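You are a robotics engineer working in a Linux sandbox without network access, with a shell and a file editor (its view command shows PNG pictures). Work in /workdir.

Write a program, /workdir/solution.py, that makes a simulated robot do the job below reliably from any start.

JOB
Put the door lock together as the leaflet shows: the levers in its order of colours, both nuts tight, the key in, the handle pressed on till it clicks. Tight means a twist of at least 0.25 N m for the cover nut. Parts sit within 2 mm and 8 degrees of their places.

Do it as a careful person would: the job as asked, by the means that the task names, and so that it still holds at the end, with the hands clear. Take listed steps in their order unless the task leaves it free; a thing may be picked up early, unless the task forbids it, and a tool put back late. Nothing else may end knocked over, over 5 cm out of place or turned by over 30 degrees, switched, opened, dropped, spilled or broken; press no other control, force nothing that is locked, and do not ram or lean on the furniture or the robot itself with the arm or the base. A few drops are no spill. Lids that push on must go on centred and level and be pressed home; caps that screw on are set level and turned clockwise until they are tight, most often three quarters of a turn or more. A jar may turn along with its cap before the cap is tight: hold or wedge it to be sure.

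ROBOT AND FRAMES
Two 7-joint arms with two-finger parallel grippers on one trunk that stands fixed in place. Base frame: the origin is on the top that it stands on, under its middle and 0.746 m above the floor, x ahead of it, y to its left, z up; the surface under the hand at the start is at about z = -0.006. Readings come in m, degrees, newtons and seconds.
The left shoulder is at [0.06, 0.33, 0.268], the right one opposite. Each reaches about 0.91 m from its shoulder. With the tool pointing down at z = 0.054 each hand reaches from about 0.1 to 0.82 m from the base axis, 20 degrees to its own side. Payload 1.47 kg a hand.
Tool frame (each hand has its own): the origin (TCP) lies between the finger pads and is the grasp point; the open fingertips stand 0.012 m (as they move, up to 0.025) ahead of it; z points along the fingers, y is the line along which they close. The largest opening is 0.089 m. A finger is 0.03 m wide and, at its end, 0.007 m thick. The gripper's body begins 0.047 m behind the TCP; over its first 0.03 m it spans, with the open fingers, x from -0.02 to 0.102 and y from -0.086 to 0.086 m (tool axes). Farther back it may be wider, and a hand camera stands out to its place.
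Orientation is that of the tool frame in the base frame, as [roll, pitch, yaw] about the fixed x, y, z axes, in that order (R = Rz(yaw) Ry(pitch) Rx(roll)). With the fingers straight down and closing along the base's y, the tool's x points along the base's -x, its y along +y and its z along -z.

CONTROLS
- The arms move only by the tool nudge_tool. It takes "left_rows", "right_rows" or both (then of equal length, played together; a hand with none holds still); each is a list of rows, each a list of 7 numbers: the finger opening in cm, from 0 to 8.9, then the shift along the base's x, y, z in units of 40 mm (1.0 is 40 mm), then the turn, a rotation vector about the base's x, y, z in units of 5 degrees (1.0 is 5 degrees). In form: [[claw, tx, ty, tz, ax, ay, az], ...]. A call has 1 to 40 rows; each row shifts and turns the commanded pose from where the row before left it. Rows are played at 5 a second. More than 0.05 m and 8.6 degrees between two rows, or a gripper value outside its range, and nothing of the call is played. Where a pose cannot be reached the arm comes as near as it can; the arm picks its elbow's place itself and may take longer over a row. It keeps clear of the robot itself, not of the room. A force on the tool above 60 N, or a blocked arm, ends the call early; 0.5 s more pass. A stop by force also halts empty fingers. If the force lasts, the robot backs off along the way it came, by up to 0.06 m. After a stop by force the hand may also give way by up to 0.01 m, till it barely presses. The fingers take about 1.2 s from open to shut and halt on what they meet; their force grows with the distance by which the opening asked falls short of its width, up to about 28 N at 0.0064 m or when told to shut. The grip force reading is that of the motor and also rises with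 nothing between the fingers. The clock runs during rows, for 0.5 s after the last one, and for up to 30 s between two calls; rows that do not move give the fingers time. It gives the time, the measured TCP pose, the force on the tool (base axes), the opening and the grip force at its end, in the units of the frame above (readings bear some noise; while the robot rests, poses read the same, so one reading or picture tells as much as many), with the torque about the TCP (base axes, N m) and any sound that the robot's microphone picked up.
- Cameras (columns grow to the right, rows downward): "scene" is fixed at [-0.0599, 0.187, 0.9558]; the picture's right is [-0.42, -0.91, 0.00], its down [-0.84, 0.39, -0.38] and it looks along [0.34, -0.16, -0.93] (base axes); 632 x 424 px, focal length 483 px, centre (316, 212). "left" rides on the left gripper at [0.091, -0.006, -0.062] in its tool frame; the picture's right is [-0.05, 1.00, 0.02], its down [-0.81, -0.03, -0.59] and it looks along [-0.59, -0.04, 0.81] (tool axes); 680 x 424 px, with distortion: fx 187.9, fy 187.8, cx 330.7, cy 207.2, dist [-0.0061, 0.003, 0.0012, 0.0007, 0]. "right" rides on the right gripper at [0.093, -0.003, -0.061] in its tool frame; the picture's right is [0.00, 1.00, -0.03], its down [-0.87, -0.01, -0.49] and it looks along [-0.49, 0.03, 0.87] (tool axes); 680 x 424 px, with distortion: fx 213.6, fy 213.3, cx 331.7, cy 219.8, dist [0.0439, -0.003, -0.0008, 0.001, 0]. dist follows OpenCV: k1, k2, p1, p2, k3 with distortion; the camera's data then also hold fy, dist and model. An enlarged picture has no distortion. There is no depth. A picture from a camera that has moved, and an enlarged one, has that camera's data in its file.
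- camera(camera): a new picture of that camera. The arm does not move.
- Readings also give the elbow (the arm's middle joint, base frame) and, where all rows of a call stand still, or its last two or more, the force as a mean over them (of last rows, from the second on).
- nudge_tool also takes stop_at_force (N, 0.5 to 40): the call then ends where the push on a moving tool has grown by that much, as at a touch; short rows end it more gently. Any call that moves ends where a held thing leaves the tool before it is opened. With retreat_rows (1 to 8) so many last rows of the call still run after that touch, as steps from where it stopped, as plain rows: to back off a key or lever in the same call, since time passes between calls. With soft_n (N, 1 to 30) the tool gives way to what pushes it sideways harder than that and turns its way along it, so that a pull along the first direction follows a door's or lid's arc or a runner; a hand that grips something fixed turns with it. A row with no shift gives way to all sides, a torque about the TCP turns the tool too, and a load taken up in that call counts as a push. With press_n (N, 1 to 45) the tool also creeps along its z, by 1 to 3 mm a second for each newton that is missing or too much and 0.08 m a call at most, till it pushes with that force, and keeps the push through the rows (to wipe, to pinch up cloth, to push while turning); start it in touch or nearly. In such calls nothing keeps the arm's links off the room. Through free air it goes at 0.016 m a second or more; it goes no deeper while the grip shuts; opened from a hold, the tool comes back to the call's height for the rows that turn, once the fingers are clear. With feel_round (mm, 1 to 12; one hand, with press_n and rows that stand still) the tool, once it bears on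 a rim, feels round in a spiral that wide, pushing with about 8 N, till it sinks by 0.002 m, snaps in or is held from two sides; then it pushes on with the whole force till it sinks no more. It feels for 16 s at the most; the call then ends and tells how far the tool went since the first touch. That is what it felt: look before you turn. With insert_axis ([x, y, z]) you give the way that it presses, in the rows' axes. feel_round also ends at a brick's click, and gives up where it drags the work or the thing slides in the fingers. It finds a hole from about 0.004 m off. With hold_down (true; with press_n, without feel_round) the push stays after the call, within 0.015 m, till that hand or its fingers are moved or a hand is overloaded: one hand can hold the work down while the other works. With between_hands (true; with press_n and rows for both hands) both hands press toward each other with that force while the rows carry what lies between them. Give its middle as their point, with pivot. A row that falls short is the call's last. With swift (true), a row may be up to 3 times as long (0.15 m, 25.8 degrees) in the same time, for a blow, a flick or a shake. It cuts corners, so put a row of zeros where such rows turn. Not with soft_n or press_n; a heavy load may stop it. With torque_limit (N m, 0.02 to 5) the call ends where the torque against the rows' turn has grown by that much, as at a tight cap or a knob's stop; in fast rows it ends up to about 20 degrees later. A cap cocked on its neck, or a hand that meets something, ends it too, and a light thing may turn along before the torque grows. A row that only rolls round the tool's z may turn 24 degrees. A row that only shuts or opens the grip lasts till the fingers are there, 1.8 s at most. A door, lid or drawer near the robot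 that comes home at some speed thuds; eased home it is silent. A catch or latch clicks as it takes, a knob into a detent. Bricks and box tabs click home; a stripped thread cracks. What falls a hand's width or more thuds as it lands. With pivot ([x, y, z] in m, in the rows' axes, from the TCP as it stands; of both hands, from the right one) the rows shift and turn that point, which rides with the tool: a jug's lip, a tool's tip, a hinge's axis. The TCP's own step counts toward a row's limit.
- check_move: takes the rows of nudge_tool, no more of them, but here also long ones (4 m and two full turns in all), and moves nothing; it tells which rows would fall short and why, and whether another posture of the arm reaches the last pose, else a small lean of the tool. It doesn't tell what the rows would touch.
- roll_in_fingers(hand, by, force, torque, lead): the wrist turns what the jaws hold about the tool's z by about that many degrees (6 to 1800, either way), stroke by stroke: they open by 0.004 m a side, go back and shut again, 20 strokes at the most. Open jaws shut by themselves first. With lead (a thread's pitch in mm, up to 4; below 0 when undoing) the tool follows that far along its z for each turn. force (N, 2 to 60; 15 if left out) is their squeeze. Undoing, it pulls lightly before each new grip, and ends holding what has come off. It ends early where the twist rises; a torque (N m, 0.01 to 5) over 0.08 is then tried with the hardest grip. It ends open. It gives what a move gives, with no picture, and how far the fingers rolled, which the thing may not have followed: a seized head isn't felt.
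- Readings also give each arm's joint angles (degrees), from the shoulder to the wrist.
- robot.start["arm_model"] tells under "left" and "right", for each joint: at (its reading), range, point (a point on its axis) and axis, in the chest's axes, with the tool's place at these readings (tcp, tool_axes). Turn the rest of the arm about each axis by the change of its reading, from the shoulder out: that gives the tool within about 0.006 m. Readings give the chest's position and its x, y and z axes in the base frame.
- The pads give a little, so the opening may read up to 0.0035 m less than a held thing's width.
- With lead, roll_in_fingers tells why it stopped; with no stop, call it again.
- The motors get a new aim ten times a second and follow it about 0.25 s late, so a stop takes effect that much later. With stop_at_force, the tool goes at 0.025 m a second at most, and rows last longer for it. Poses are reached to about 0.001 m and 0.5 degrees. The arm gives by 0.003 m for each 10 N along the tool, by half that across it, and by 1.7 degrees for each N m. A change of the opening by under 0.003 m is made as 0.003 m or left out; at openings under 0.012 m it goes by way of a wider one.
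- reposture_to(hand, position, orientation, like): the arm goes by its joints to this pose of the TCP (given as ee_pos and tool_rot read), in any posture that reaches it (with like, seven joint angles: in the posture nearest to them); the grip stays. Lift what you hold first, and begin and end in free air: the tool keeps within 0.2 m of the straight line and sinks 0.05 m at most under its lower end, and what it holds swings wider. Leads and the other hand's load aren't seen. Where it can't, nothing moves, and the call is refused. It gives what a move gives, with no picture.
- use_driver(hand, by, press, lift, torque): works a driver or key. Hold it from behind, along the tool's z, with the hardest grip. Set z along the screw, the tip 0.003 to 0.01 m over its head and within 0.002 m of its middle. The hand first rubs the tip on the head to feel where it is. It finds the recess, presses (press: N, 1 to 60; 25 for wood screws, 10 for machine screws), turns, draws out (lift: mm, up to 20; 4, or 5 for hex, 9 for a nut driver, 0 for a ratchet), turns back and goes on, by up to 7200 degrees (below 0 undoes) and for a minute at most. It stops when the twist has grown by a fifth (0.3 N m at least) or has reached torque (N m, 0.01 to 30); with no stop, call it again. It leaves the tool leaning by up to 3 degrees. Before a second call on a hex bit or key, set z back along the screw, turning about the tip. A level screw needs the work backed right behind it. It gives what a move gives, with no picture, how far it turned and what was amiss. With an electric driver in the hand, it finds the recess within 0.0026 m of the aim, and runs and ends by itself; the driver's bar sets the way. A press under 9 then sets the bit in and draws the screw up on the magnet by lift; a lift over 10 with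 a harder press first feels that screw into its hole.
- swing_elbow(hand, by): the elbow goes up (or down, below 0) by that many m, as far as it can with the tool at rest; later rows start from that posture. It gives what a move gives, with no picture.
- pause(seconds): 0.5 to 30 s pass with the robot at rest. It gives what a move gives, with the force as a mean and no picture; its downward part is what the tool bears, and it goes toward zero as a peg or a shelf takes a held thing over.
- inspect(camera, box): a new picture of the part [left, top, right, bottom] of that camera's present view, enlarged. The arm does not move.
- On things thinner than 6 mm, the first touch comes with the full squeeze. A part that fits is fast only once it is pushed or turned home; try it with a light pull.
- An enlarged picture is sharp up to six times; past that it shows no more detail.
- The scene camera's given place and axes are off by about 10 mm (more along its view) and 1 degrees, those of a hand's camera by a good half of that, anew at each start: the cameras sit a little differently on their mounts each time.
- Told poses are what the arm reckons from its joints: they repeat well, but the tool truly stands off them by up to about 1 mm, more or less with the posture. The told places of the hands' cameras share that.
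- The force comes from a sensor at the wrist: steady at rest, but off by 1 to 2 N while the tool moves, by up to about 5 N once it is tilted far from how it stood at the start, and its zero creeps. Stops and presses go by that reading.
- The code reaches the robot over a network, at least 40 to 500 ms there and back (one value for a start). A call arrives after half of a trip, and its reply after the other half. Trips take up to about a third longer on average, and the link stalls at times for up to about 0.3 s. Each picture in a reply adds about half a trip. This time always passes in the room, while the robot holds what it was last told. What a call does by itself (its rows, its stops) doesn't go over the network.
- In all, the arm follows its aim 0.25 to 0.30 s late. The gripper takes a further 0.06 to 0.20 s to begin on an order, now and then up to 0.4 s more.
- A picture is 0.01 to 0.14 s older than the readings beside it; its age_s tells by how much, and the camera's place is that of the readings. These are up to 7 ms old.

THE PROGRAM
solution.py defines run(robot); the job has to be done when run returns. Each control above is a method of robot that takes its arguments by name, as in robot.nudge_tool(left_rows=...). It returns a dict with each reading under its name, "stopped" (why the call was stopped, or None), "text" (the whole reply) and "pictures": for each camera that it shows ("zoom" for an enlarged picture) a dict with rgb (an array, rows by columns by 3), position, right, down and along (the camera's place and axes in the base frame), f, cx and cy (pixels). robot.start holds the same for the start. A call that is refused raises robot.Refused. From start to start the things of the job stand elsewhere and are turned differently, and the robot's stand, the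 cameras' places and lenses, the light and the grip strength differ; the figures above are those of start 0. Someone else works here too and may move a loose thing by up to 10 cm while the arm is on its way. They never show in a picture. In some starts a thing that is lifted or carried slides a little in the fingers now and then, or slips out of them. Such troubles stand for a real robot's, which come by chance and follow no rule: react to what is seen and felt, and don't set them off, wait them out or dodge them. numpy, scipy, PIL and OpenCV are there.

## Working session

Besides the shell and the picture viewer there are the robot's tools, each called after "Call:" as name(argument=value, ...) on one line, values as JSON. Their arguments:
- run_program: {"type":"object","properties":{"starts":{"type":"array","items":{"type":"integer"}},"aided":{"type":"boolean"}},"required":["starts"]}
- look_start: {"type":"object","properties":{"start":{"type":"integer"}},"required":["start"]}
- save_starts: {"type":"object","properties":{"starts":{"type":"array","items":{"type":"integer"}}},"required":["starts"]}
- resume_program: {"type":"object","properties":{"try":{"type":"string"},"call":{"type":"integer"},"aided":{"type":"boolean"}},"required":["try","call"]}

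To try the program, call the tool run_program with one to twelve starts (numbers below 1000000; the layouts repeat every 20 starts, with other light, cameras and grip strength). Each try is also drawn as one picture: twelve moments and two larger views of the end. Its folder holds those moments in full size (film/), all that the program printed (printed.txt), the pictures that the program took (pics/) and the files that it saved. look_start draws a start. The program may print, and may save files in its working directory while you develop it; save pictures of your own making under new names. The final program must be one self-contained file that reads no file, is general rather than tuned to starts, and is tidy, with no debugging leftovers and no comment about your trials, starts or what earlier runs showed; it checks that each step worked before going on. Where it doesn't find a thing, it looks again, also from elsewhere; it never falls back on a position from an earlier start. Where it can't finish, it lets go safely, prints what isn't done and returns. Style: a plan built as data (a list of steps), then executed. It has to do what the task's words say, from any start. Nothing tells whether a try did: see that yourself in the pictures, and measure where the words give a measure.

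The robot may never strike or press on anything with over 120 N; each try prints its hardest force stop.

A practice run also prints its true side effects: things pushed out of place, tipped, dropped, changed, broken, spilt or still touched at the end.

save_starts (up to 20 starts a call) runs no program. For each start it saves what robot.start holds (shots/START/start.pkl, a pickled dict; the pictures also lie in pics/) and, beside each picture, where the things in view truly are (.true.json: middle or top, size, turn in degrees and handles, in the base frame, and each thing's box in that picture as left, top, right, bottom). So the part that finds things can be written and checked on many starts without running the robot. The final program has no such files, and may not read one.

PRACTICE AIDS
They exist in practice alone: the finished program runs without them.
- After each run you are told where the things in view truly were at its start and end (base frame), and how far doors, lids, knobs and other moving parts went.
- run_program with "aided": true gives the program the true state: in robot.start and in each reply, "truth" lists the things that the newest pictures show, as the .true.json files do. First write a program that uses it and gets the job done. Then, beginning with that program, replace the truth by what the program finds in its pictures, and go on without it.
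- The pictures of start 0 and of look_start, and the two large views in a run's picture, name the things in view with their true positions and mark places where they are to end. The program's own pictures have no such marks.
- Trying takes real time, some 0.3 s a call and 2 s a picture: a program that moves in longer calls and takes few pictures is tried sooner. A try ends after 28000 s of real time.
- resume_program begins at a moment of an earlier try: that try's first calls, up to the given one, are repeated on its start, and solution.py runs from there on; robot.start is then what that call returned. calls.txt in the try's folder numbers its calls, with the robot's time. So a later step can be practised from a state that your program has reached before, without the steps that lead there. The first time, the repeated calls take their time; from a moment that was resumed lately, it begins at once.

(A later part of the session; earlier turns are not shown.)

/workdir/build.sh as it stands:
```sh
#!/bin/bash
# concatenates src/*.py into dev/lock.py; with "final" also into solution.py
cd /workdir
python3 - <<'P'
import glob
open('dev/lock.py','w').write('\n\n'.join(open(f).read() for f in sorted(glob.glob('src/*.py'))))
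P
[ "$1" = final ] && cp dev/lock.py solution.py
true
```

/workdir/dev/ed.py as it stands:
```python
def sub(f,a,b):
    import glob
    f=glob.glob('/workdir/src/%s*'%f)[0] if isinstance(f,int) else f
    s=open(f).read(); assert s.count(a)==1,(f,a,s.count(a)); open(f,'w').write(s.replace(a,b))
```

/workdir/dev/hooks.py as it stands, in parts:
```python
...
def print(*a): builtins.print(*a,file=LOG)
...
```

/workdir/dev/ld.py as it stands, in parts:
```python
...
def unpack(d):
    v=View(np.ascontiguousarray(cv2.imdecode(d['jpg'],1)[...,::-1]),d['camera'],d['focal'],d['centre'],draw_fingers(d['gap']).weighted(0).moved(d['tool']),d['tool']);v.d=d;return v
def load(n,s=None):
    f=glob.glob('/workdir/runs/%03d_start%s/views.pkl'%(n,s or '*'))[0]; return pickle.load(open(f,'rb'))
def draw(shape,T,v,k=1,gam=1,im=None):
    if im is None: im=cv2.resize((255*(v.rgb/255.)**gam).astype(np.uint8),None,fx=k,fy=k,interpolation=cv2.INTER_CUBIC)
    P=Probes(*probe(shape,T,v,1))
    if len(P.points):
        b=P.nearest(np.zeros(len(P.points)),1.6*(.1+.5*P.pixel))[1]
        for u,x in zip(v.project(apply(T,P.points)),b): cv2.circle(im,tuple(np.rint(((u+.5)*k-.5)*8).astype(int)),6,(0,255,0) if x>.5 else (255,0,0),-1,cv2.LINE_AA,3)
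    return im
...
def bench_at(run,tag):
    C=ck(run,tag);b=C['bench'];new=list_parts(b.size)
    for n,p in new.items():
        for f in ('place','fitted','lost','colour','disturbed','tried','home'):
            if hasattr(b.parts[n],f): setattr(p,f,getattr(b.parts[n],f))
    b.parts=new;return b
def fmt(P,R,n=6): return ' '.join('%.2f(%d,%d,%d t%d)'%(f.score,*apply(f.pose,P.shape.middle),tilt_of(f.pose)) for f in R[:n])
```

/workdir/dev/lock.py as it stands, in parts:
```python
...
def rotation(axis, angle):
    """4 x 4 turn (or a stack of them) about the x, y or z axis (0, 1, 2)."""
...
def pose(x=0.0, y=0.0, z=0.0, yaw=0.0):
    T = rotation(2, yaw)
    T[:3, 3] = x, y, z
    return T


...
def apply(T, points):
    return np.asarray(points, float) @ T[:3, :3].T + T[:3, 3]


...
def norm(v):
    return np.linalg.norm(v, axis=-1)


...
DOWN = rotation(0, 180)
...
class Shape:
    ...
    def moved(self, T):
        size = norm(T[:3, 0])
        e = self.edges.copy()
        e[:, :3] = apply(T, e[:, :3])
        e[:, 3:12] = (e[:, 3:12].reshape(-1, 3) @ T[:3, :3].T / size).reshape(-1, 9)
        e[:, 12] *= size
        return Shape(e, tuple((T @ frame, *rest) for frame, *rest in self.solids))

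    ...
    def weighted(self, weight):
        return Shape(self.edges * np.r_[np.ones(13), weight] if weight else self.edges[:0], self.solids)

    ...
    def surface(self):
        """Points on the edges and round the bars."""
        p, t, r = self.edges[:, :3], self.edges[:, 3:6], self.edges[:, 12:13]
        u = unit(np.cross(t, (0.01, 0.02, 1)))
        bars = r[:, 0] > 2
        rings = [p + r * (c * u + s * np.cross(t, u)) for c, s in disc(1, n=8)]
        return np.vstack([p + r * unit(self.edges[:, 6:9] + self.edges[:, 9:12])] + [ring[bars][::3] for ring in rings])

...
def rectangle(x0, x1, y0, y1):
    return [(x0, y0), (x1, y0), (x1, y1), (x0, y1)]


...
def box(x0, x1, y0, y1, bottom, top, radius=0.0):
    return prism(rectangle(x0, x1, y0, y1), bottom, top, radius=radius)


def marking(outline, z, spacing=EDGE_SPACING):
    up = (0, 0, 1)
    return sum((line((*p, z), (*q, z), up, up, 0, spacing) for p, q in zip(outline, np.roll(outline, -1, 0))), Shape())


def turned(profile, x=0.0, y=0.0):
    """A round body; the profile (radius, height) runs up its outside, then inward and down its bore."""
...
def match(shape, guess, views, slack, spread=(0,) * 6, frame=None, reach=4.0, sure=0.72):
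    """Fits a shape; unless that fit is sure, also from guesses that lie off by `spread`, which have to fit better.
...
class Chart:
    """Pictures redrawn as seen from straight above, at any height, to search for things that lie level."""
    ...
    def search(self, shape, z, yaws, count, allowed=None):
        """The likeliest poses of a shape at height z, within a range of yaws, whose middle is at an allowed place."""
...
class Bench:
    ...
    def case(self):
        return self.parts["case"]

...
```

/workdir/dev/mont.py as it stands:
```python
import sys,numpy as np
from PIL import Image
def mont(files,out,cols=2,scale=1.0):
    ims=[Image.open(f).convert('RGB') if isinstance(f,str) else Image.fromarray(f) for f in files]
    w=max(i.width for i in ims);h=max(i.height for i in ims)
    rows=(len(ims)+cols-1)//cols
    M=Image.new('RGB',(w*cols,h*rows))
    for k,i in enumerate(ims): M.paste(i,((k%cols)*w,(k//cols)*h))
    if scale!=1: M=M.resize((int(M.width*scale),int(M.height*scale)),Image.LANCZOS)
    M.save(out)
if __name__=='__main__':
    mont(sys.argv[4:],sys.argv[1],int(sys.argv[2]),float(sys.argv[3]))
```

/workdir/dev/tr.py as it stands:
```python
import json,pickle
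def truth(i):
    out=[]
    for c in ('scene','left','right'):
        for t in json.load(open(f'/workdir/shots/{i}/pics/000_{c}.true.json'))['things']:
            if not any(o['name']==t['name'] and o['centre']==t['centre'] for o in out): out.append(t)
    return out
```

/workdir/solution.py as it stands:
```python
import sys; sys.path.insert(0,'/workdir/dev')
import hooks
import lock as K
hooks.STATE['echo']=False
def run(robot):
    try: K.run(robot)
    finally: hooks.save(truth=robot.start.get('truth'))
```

View /workdir/dev/a.png

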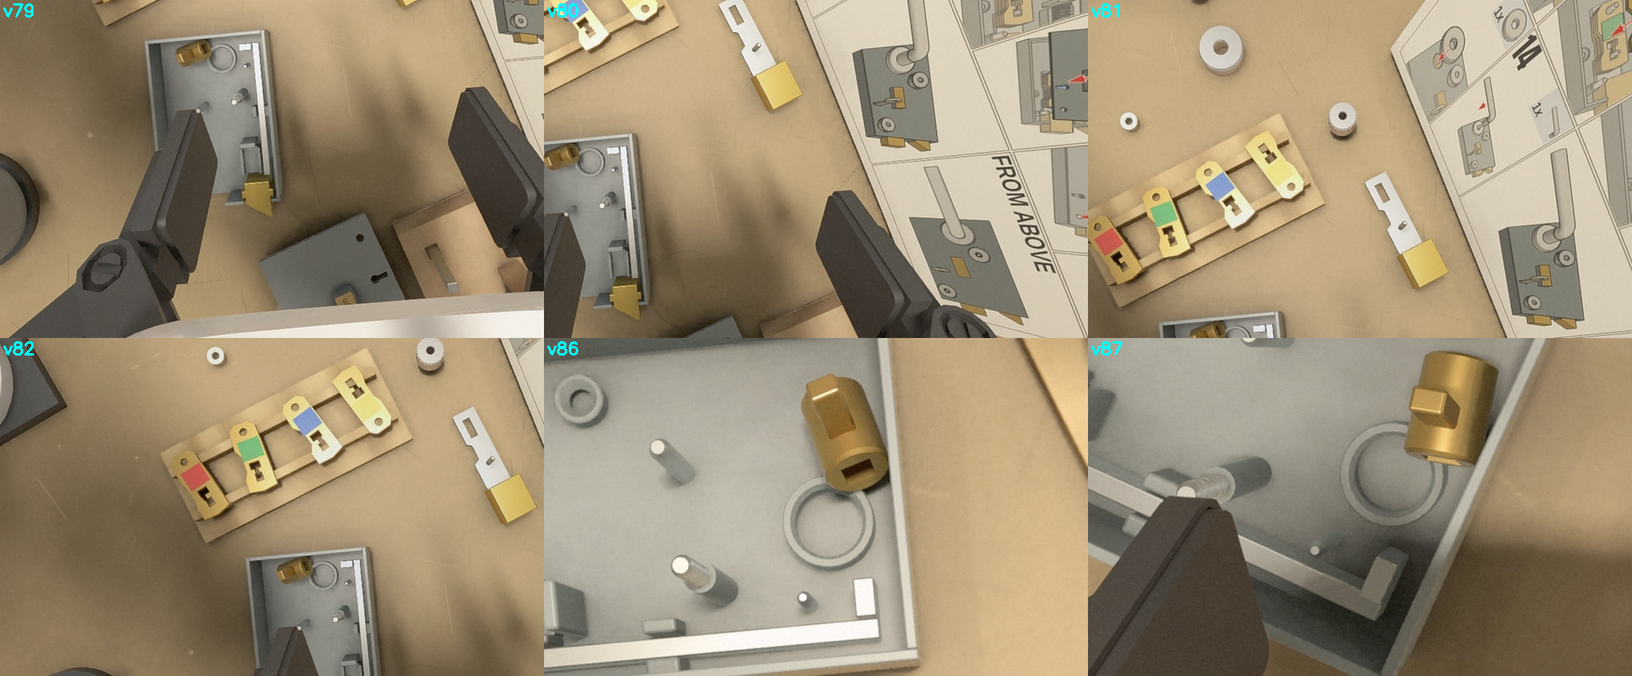

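```bash
cd /workdir/dev && export OMP_NUM_THREADS=1 && cat > t54.py <<'E'
from ld import *
D=load(56,110); b=bench_at('056_start110','seek 79'); P=b.parts['follower']
V=lambda r:[unpack(D['views'][i]) for i in r]
def lying(P,R):
    p=apply(R,P.shape.surface()); return pose(*-(p.min(0)+p.max(0))[:2]/2,-p[:,2].min())@R
def tumbles(P,step):
    for tilt in np.arange(0,181,step):
        for yaw in np.linspace(0,P.period,int(P.period/step*np.sin(np.radians(tilt)))+1,endpoint=False):
            yield lying(P,rotation(0,tilt)@pose(yaw=yaw))
c=b.case.place[:3,3];print(c,b.room.table)
views=V([79,86,87,88])
for step,cell in((22.5,1.0),(30,1.3)):
  ALL=[]
  for v in views[:3]:
    t=time.time();ch=Chart([v],c-95,c+95,cell);R=[]
    for A in tumbles(P,step):
        sh=P.shape.moved(A)
        for g in ch.search(sh,b.room.table+8,(0,360),2)[::2]:
            R.append(match(P.shape,g@A,[v],(2,2,1,8,8,5),reach=3,sure=0))
    R.sort(key=lambda f:-f.score);print(step,cell,len(R),fmt(P,R,8),'%.0fs'%(time.time()-t));ALL+=R[:6]
  F=sorted((match(P.shape,f.pose,views,(3,3,4,8,8,4)) for f in ALL),key=lambda f:-f.score);print('   ',fmt(P,F,18))
mont([draw(P.shape,F[0].pose,v) for v in views],'a.png',2,1)
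E
python3 t54.py
```

```text
[240.5  -35.24  -6.84] -6.732852365976896
22.5 1.0 174 0.63(257,-87,20 t70) 0.59(300,5,18 t87) 0.58(250,-79,12 t132) 0.57(253,-81,13 t135) 0.54(259,-83,19 t89) 0.54(268,-81,21 t134) 0.53(255,-86,20 t70) 0.52(258,-87,19 t77) 6s
22.5 1.0 174 0.62(294,5,18 t91) 0.56(297,3,17 t92) 0.52(266,9,19 t20) 0.49(251,24,13 t133) 0.49(252,24,18 t90) 0.48(260,22,21 t134) 0.47(298,-1,9 t85) 0.47(280,5,14 t18) 7s
22.5 1.0 174 0.57(289,12,18 t93) 0.57(285,6,19 t69) 0.55(251,25,18 t89) 0.55(286,9,20 t69) 0.49(293,5,16 t116) 0.49(270,19,17 t113) 0.48(275,16,14 t94) 0.48(285,7,21 t69) 7s
    0.63(258,-86,21 t71) 0.53(269,-81,22 t134) 0.50(260,-82,20 t92) 0.49(250,-79,12 t130) 0.47(253,-81,13 t136) 0.46(251,24,16 t90) 0.44(251,24,15 t89) 0.39(294,4,17 t94) 0.39(299,2,18 t91) 0.38(297,3,19 t94) 0.37(288,10,18 t87) 0.31(266,9,21 t18) 0.30(258,23,22 t131) 0.29(288,12,18 t69) 0.28(249,24,13 t131) 0.27(294,5,14 t118) 0.23(284,5,19 t70) 0.22(271,18,14 t113)
30 1.3 98 0.60(228,30,18 t65) 0.58(254,-86,19 t65) 0.55(251,-81,16 t119) 0.52(252,24,18 t91) 0.52(230,37,19 t84) 0.49(280,5,12 t151) 0.49(222,31,14 t177) 0.48(257,-86,11 t91) 3s
30 1.3 98 0.46(273,13,14 t23) 0.46(258,24,19 t63) 0.44(280,4,12 t152) 0.43(271,16,19 t27) 0.43(256,17,12 t121) 0.43(261,23,16 t121) 0.43(266,9,20 t150) 0.42(286,12,16 t90) 3s
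30 1.3 98 0.55(270,18,19 t94) 0.55(251,25,18 t89) 0.54(285,8,19 t94) 0.47(275,16,16 t94) 0.46(256,24,16 t118) 0.45(280,20,13 t176) 0.44(293,0,17 t120) 0.44(254,19,13 t118) 3s
    0.53(250,-81,15 t120) 0.51(254,-86,19 t67) 0.46(251,24,16 t90) 0.44(251,24,15 t89) 0.44(227,30,17 t65) 0.39(230,37,17 t84) 0.33(254,18,9 t119) 0.33(280,20,12 t177) 0.32(285,8,18 t94) 0.30(280,4,12 t152) 0.30(280,4,13 t153) 0.30(258,24,19 t65) 0.29(255,23,15 t117) 0.29(273,13,15 t25) 0.29(270,19,19 t93) 0.27(277,15,18 t94) 0.27(271,16,19 t26) 0.26(264,22,16 t118)
```

```bash
cd /workdir/dev && export OMP_NUM_THREADS=1 && sed -i 's/for step,cell in((22.5,1.0),(30,1.3)):/for step,cell in((30,1.3),):/; $d' t54.py && cat >> t54.py <<'E'
f=[f for f in F if norm(apply(f.pose,P.shape.middle)[:2]-(251,24))<3][0]
for k in range(3):
    f=match(P.shape,f.pose,views,(3,3,4,8,8,4),(0,0,0,10,10,10),sure=1);print(fmt(P,[f]),f.pose[2],[round(match(P.shape,f.pose,[v],(1,1,1,1,1,1)).score,2) for v in views])
mont([draw(P.shape,f.pose,v) for v in views],'a.png',2,1)
E
python3 t54.py | tail -3
```

```text
0.60(250,24,15 t104) [-0.06  0.97 -0.24 11.01] [np.float64(0.63), np.float64(0.66), np.float64(0.71), np.float64(0.73)]
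0.60(250,24,15 t103) [-0.06  0.97 -0.24 11.02] [np.float64(0.63), np.float64(0.66), np.float64(0.71), np.float64(0.73)]
0.60(250,24,15 t104) [-0.06  0.97 -0.24 11.01] [np.float64(0.63), np.float64(0.66), np.float64(0.71), np.float64(0.73)]
```

View /workdir/dev/a.png

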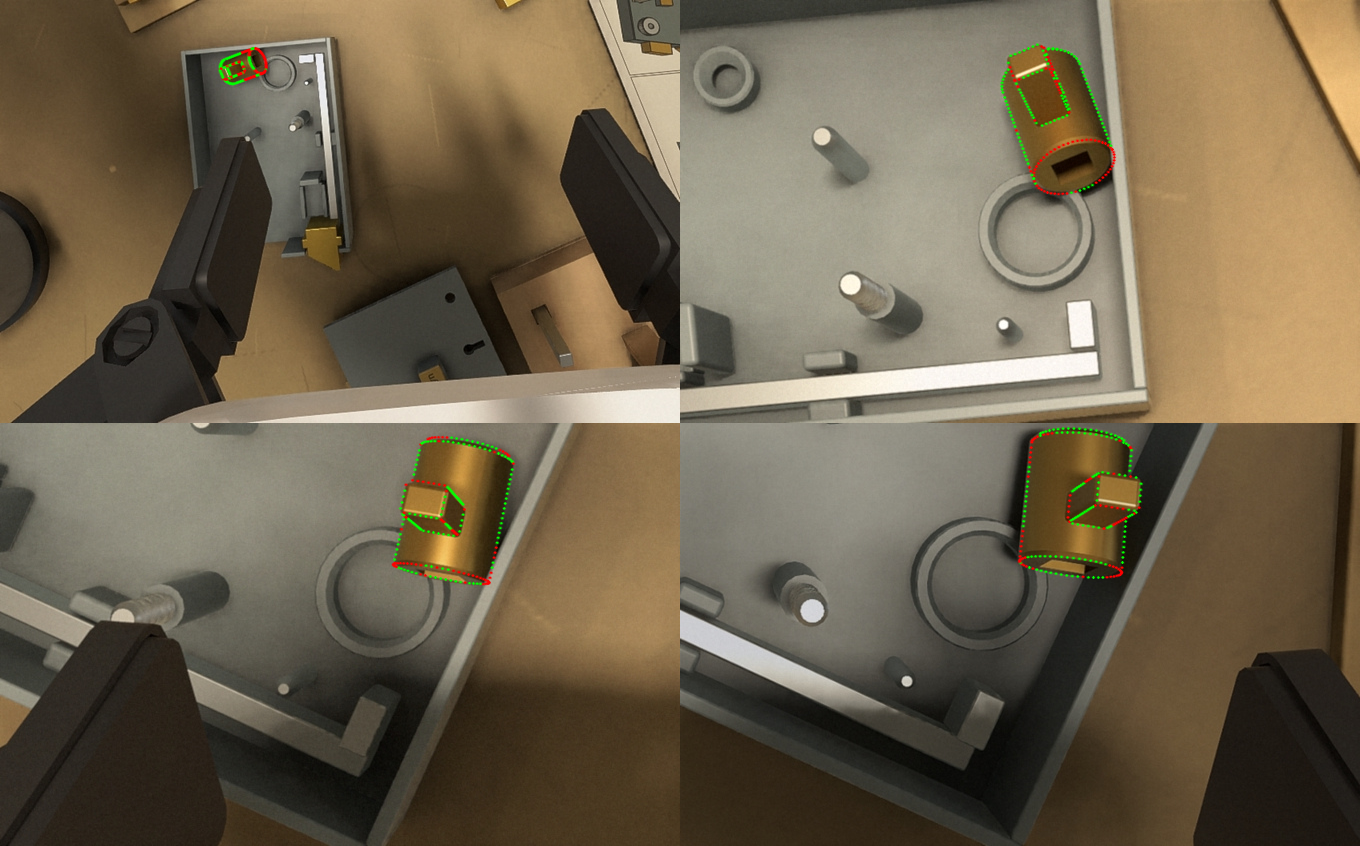

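```bash
cd /workdir && cp -r src dev/src_056 && cd dev && export OMP_NUM_THREADS=1 && cat tp.py | head -40 && python3 - <<'E'
from ed import sub
sub(35,'''    return (turned([(9.16, 0), (9.16, 23.68), (8.23, 24.75)]) + marking(rectangle(-4.15, 4.15, -4.15, 4.15), 24.75)
            + box(-3.78, 3.78, 8.5, 25.1, 6.2, 12.45, 1.0).weighted(2))''','''    hole = marking(rectangle(-4.15, 4.15, -4.15, 4.15), 0)
    return (turned([(8.23, 0), (9.16, 1.07), (9.16, 23.68), (8.23, 24.75)]) + hole.moved(pose(z=24.75))
            + hole.moved(DOWN) + box(-3.78, 3.78, 8.5, 25.1, 6.2, 12.45, 1.0).weighted(2))''')
sub(55,'''        self.aim = targets[-1] if miss < 10 else self.tool
''','''        self.aim = targets[-1] if miss < 10 and "out of reach" not in reply["text"] else self.tool
''')
E
grep -h "out of reach" ../runs/05*/log.txt | cut -c1-230 | head -12; ../build.sh; python3 t54.py | tail -4
```

```text
"""offline planner test"""
from ld import *
import lock as K,sys
LEAF={20:(498,100,-88,.912),21:(521,-104,-107,.897),22:(482,-434,-92,1.026),23:(517,1,-93,.917),25:(549,27,-82,1.016),26:(510,-1,-96,1),27:(504,-325,-89,.967),28:(508,-329,-94,.977),29:(526,-93,-96,.887),30:(493,-49,-98,1),31:(579,-344,-89,1),34:(500,-153,-89,.906),35:(503,58,-86,.99),36:(457,-200,-86,.99),24:(509,10,-95,1)}
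def truths(s):
    try: return pickle.load(open('tt%d.pkl'%s,'rb'))
    except Exception:
        T=survey(s)[1]
        for t in truth(s%20): T.setdefault(t['name'],t)
        pickle.dump(T,open('tt%d.pkl'%s,'wb'));return T
NAMES={'case':('lock case',0,0),'cover':('lock cover',0,0),'latch bolt':('latch bolt',-44,0),'dead bolt':('dead bolt',-19.5,0),'rose':('handle rose',0,0),'follower':('brass follower',0,8),'first nut':('cover nut',0,0),'second nut':('cover nut 2',0,0),'spacer':('nylon spacer',0,0),'handle':('door handle',-49,0),'spring':('coil spring',0,0),'key':('door key',0,0),'spindle':('square spindle',0,0),**{n:(c+' lock lever',22.8,0) for n,c in zip(LEVERS,LEVER_HUES)}}
ORDER=['latch bolt','follower','spring','dead bolt']+LEVERS+['spacer','cover','first nut','second nut','key','spindle','rose','handle']
def make(s):
    T=truths(s);b=ck('033_start45','set_in latch bolt')['bench'];z=T['lock case']['foot_top_z'][0]*1000
    b.size=T['lock case']['size'][0]/.145;b.parts=list_parts(b.size);b.room=Room(table=z)
    for a in b.arms: a.room=b.room
    k,p=(np.array(T[n]['centre'])*1000 for n in('door key','square spindle'))
    st=pose(*k[:2],z,np.degrees(np.arctan2(*(k-p)[1::-1])))@pose(14.75,18.35);b.note(b.parts['stand'],st)
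    for n,(m,x,y) in NAMES.items():
        P=b.parts[n]
        if m in T: b.note(P,tpose(T[m],z+P.rest)@pose(-x,-y))
        elif n=='handle': b.note(P,st@pose(60,30,P.rest))
    x,y,yaw,sz=LEAF.get(s,(520,b.case.place[1,3],-92,1));sh=pose(x,y,z,yaw)@LEAFLET_SLOPE
    b.room.blocks['leaflet']=sh,sz*np.array([-222,0,-300]),sz*np.array([222,322,0]);b.room.back=apply(sh,(0,322*sz,0))[0]+20
    b.fence();b.room.right=min(b.room.right,*(apply(p.place,p.shape.edges[:,:3])[:,1].min()-130 for p in b.parts.values() if not p.lost));return b
MOVES=[]
def follow(self,stations):
    for q in stations: self.readings[self.hand+'_joint angles']=q*JOINT_SIGN[self.hand];MOVES.append(q);self.tool=self.aim=link_poses(self.hand,q)[-1]
if __name__=='__main__':
  Arm.follow=follow
  for s in map(int,sys.argv[1:]):
    b=make(s);o=[];t0=time.time();MOVES.clear()
    for n in ORDER:
        P=b.parts[n];nn=n[:3]+n[-1]
        if P.lost: continue
        try:
            arm,grip,place,q=choose(b,P);c1=approach(b,arm,P,place,grip,q[5])[0];c2,_,q2=to_seat(b,arm,P,grip,q[5]);c3=onward(b,arm,P,grip,q[5])
            if c3<c2: c2,_,q2=to_vacancy(b,arm,P,grip,q[5]);nn+='DETOUR'
            if c1>9 or c2>12 or grip.lean or grip.cost: o.append('%s:%s%.0f+%.0f(l%.0f)'%(nn,arm.hand[0]+('L%d '%grip.lean if grip.lean else '')+'S'*grip.spare+'F'*int(q[5]<0)+'f'*int(q2[5]<0),c1,c2,leeway(place@grip.tool,grip.width+5,b.surroundings(P).surface())))
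            g=q;arm.travel(q);arm.part,arm.held=P,inv(grip.tool);g=q2;arm.travel(q2)
   #87 t181 r nudge [211.7 379.  149.6] g88.9 F [ 0.1 -0.4  0.7]  right hand out of reach, approached as far as the arm can: row 11 (row 11: the arm would meet the other arm; short by 0.006 m and 0.0 degrees)
   #161 t380 l nudge [ 189.6 -183.8  133.7] g88.8 F [ 0.1 -0.1 -0.1]  left hand out of reach, approached as far as the arm can: row 5 (row 5: the arm would meet the other arm; short by 0.007 m and 0.0 degrees)
   #126 t238 l nudge [ 58.3 210.8 124.9] g88.7 F [-0.5  0.6  0. ]  left hand out of reach, approached as far as the arm can: row 3 (row 3: the arm would meet the robot's body; short by 0.006 m and 2.0 degrees)
   #140 t275 l nudge [104.  218.5 132.8] g88.7 F [-0.8  0.3  0.1]  left hand out of reach, approached as far as the arm can: row 3 (row 3: the arm would meet the robot's body; short by 0.008 m and 2.0 degrees)
   #165 t325 l nudge [174.  293.9 120.6] g88.7 F [ 0.  -0.6  0.2]  left hand out of reach, approached as far as the arm can: row 3 (row 3: the arm would meet the robot's body; short by 0.005 m and 5.0 degrees)
   #176 t354 l nudge [104.7 219.1 131.9] g88.7 F [-0.8  0.7 -0.1]  left hand out of reach, approached as far as the arm can: row 3 (row 3: the arm would meet the robot's body; short by 0.007 m and 2.0 degrees)
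   #200 t402 l nudge [173.8 294.1 120.5] g88.7 F [ 0.2 -0.4  0.2]  left hand out of reach, approached as far as the arm can: row 3 (row 3: the arm would meet the robot's body; short by 0.005 m and 5.0 degrees)
    0.54(262,-81,19 t82) 0.51(258,-87,16 t87) 0.51(251,-82,16 t122) 0.49(252,-88,16 t115) 0.44(251,24,15 t90) 0.41(228,33,16 t65) 0.39(225,31,13 t65) 0.31(252,28,17 t89) 0.30(281,4,14 t27) 0.29(273,13,13 t20) 0.29(271,18,17 t94) 0.29(264,8,18 t155) 0.28(293,6,16 t84) 0.28(272,13,11 t159) 0.28(253,30,18 t95) 0.27(257,23,16 t112) 0.25(262,16,16 t24) 0.24(271,15,19 t97)
0.45(251,24,13 t90) [ 0.06  1.   -0.    5.63] [np.float64(0.51), np.float64(0.53), np.float64(0.47), np.float64(0.5)]
0.46(251,24,13 t90) [ 0.05  1.   -0.01  5.48] [np.float64(0.51), np.float64(0.53), np.float64(0.47), np.float64(0.44)]
0.46(251,24,13 t90) [ 0.05  1.   -0.01  5.51] [np.float64(0.51), np.float64(0.53), np.float64(0.47), np.float64(0.44)]
```

```bash
cd /workdir/dev && export OMP_NUM_THREADS=1 && cat > t55.py <<'E'
from ld import *
D=load(56,110); b=bench_at('056_start110','seek 79'); P=b.parts['follower']
V=lambda r:[unpack(D['views'][i]) for i in r]
def lying(P,R):
    p=apply(R,P.shape.surface()); return pose(*-(p.min(0)+p.max(0))[:2]/2,-p[:,2].min())@R
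def tumbles(P,step):
    for tilt in np.arange(0,181,step):
        for yaw in np.linspace(0,P.period,int(P.period/step*np.sin(np.radians(tilt)))+1,endpoint=False):
            yield lying(P,rotation(0,tilt)@pose(yaw=yaw))
class Stack(Chart):
    def __init__(s,views,*a):
        super().__init__(views,*a); s.charts=[Chart([v],*a) for v in views]
    def layer(s,level):
        if level not in s.layers: s.layers[level]=np.uint8(np.mean([c.layer(level) for c in s.charts],axis=0))
        return s.layers[level]
c=np.array([273,8,30.]);views=V([86,87,88])
for step,cell in((22.5,.8),(22.5,1.2),(30,1.2)):
    t=time.time();ch=Stack(views,c-45,c+45,cell);R=[]
    for A in tumbles(P,step):
        sh=P.shape.moved(A)
        for h in np.arange(2,30,5):
          for g in ch.search(sh,b.room.table+h,(0,360),1)[::2]:
            R.append(match(P.shape,g@A,views,(2,2,3,8,8,5),reach=3,sure=0))
    R.sort(key=lambda f:-f.score);print(step,cell,len(R),fmt(P,R,10),'%.0fs'%(time.time()-t))
    F=[match(P.shape,f.pose,views,(3,3,4,8,8,4),(0,0,0,10,10,0),sure=1) for f in R[:10]];print('   ',fmt(P,F,18),'%.0fs'%(time.time()-t))
    t=time.time();ALL=[]
    for v in views:
      ch=Chart([v],c-45,c+45,cell);R=[]
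      for A in tumbles(P,step):
        for g in ch.search(P.shape.moved(A),b.room.table+12,(0,360),2)[::2]:
            R.append(match(P.shape,g@A,[v],(2,2,1,8,8,5),reach=3,sure=0))
      R.sort(key=lambda f:-f.score)
      ALL+=[match(P.shape,pose(*k*(v.camera[:3,3]-apply(f.pose,P.shape.middle)))@f.pose,views,(3,3,4,8,8,4),sure=0) for f in R[:15] for k in(-.04,0,.04)]
    ALL.sort(key=lambda f:-f.score);print(' single',fmt(P,ALL,10))
    F=[match(P.shape,f.pose,views,(3,3,4,8,8,4),(0,0,0,10,10,0),sure=1) for f in ALL[:10]];print('   ',fmt(P,F,18),'%.0fs'%(time.time()-t))
E
python3 t55.py
```

```text
22.5 0.8 522 0.41(251,29,14 t75) 0.39(252,24,14 t109) 0.36(289,7,26 t93) 0.33(254,20,14 t88) 0.32(262,25,17 t92) 0.31(278,5,6 t161) 0.31(280,4,12 t17) 0.31(264,21,1 t87) 0.31(257,26,12 t89) 0.30(271,21,32 t86) 39s
    0.42(251,29,13 t75) 0.66(250,24,15 t104) 0.37(289,7,26 t94) 0.30(254,20,14 t88) 0.32(262,25,16 t94) 0.31(278,5,6 t161) 0.31(280,4,12 t17) 0.31(263,22,1 t88) 0.31(257,26,12 t87) 0.30(271,21,32 t86) 43s
 single 0.67(250,24,15 t104) 0.48(250,24,13 t94) 0.47(251,24,12 t90) 0.36(251,25,21 t90) 0.34(251,24,21 t91) 0.33(293,4,14 t84) 0.32(249,26,24 t102) 0.32(278,5,7 t162) 0.31(297,1,6 t68) 0.31(263,23,22 t70)
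    0.67(250,24,15 t104) 0.67(250,24,15 t104) 0.47(251,24,12 t90) 0.44(250,24,15 t90) 0.66(250,24,15 t104) 0.29(293,4,14 t85) 0.38(249,23,22 t101) 0.32(278,5,7 t162) 0.31(297,1,6 t68) 0.30(263,23,22 t70) 27s
22.5 1.2 522 0.43(251,28,14 t75) 0.35(290,12,27 t93) 0.32(278,4,7 t160) 0.32(252,21,9 t88) 0.31(266,17,10 t94) 0.31(262,25,15 t91) 0.31(255,19,13 t90) 0.31(290,19,9 t137) 0.31(254,24,15 t111) 0.31(252,24,40 t18) 29s
    0.43(251,28,14 t75) 0.35(290,12,27 t93) 0.32(278,4,7 t160) 0.31(252,21,8 t88) 0.26(266,17,10 t95) 0.33(262,25,16 t93) 0.31(256,19,13 t90) 0.30(291,19,9 t137) 0.47(251,24,12 t90) 0.31(252,24,40 t18) 33s
 single 0.47(251,24,12 t90) 0.36(251,25,21 t90) 0.35(292,5,11 t84) 0.34(284,10,26 t95) 0.33(250,27,15 t88) 0.31(295,4,24 t85) 0.31(284,9,23 t94) 0.31(287,7,14 t93) 0.31(295,4,28 t85) 0.31(285,10,32 t94)
    0.47(251,24,12 t90) 0.44(250,24,15 t90) 0.34(292,5,10 t85) 0.36(285,9,25 t91) 0.47(251,25,0 t88) 0.31(295,4,24 t85) 0.36(284,9,25 t91) 0.31(287,7,14 t94) 0.31(295,4,27 t85) 0.31(285,10,32 t94) 21s
30 1.2 294 0.31(262,25,15 t90) 0.31(259,26,14 t92) 0.30(287,8,24 t88) 0.30(256,27,17 t85) 0.30(257,26,12 t89) 0.30(264,14,8 t119) 0.30(253,24,20 t29) 0.30(256,27,9 t111) 0.29(263,24,14 t94) 0.29(254,24,14 t128) 17s
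    0.32(262,26,15 t90) 0.30(259,26,14 t92) 0.34(287,8,24 t87) 0.30(256,27,17 t86) 0.31(257,26,12 t87) 0.30(264,13,8 t119) 0.30(253,24,20 t29) 0.62(254,25,0 t104) 0.30(263,24,14 t95) 0.29(254,24,14 t128) 21s
 single 0.47(251,24,12 t90) 0.36(251,25,21 t90) 0.33(286,9,27 t85) 0.33(285,8,19 t86) 0.33(285,8,13 t85) 0.32(251,30,15 t85) 0.31(263,15,7 t122) 0.30(282,5,16 t176) 0.30(281,5,7 t173) 0.30(251,31,19 t87)
    0.47(251,24,12 t90) 0.44(250,24,15 t90) 0.33(286,9,27 t84) 0.33(285,8,19 t86) 0.32(285,8,13 t85) 0.32(252,30,15 t85) 0.33(263,14,5 t119) 0.33(283,5,16 t172) 0.30(281,5,6 t173) 0.31(251,31,19 t88) 16s
```

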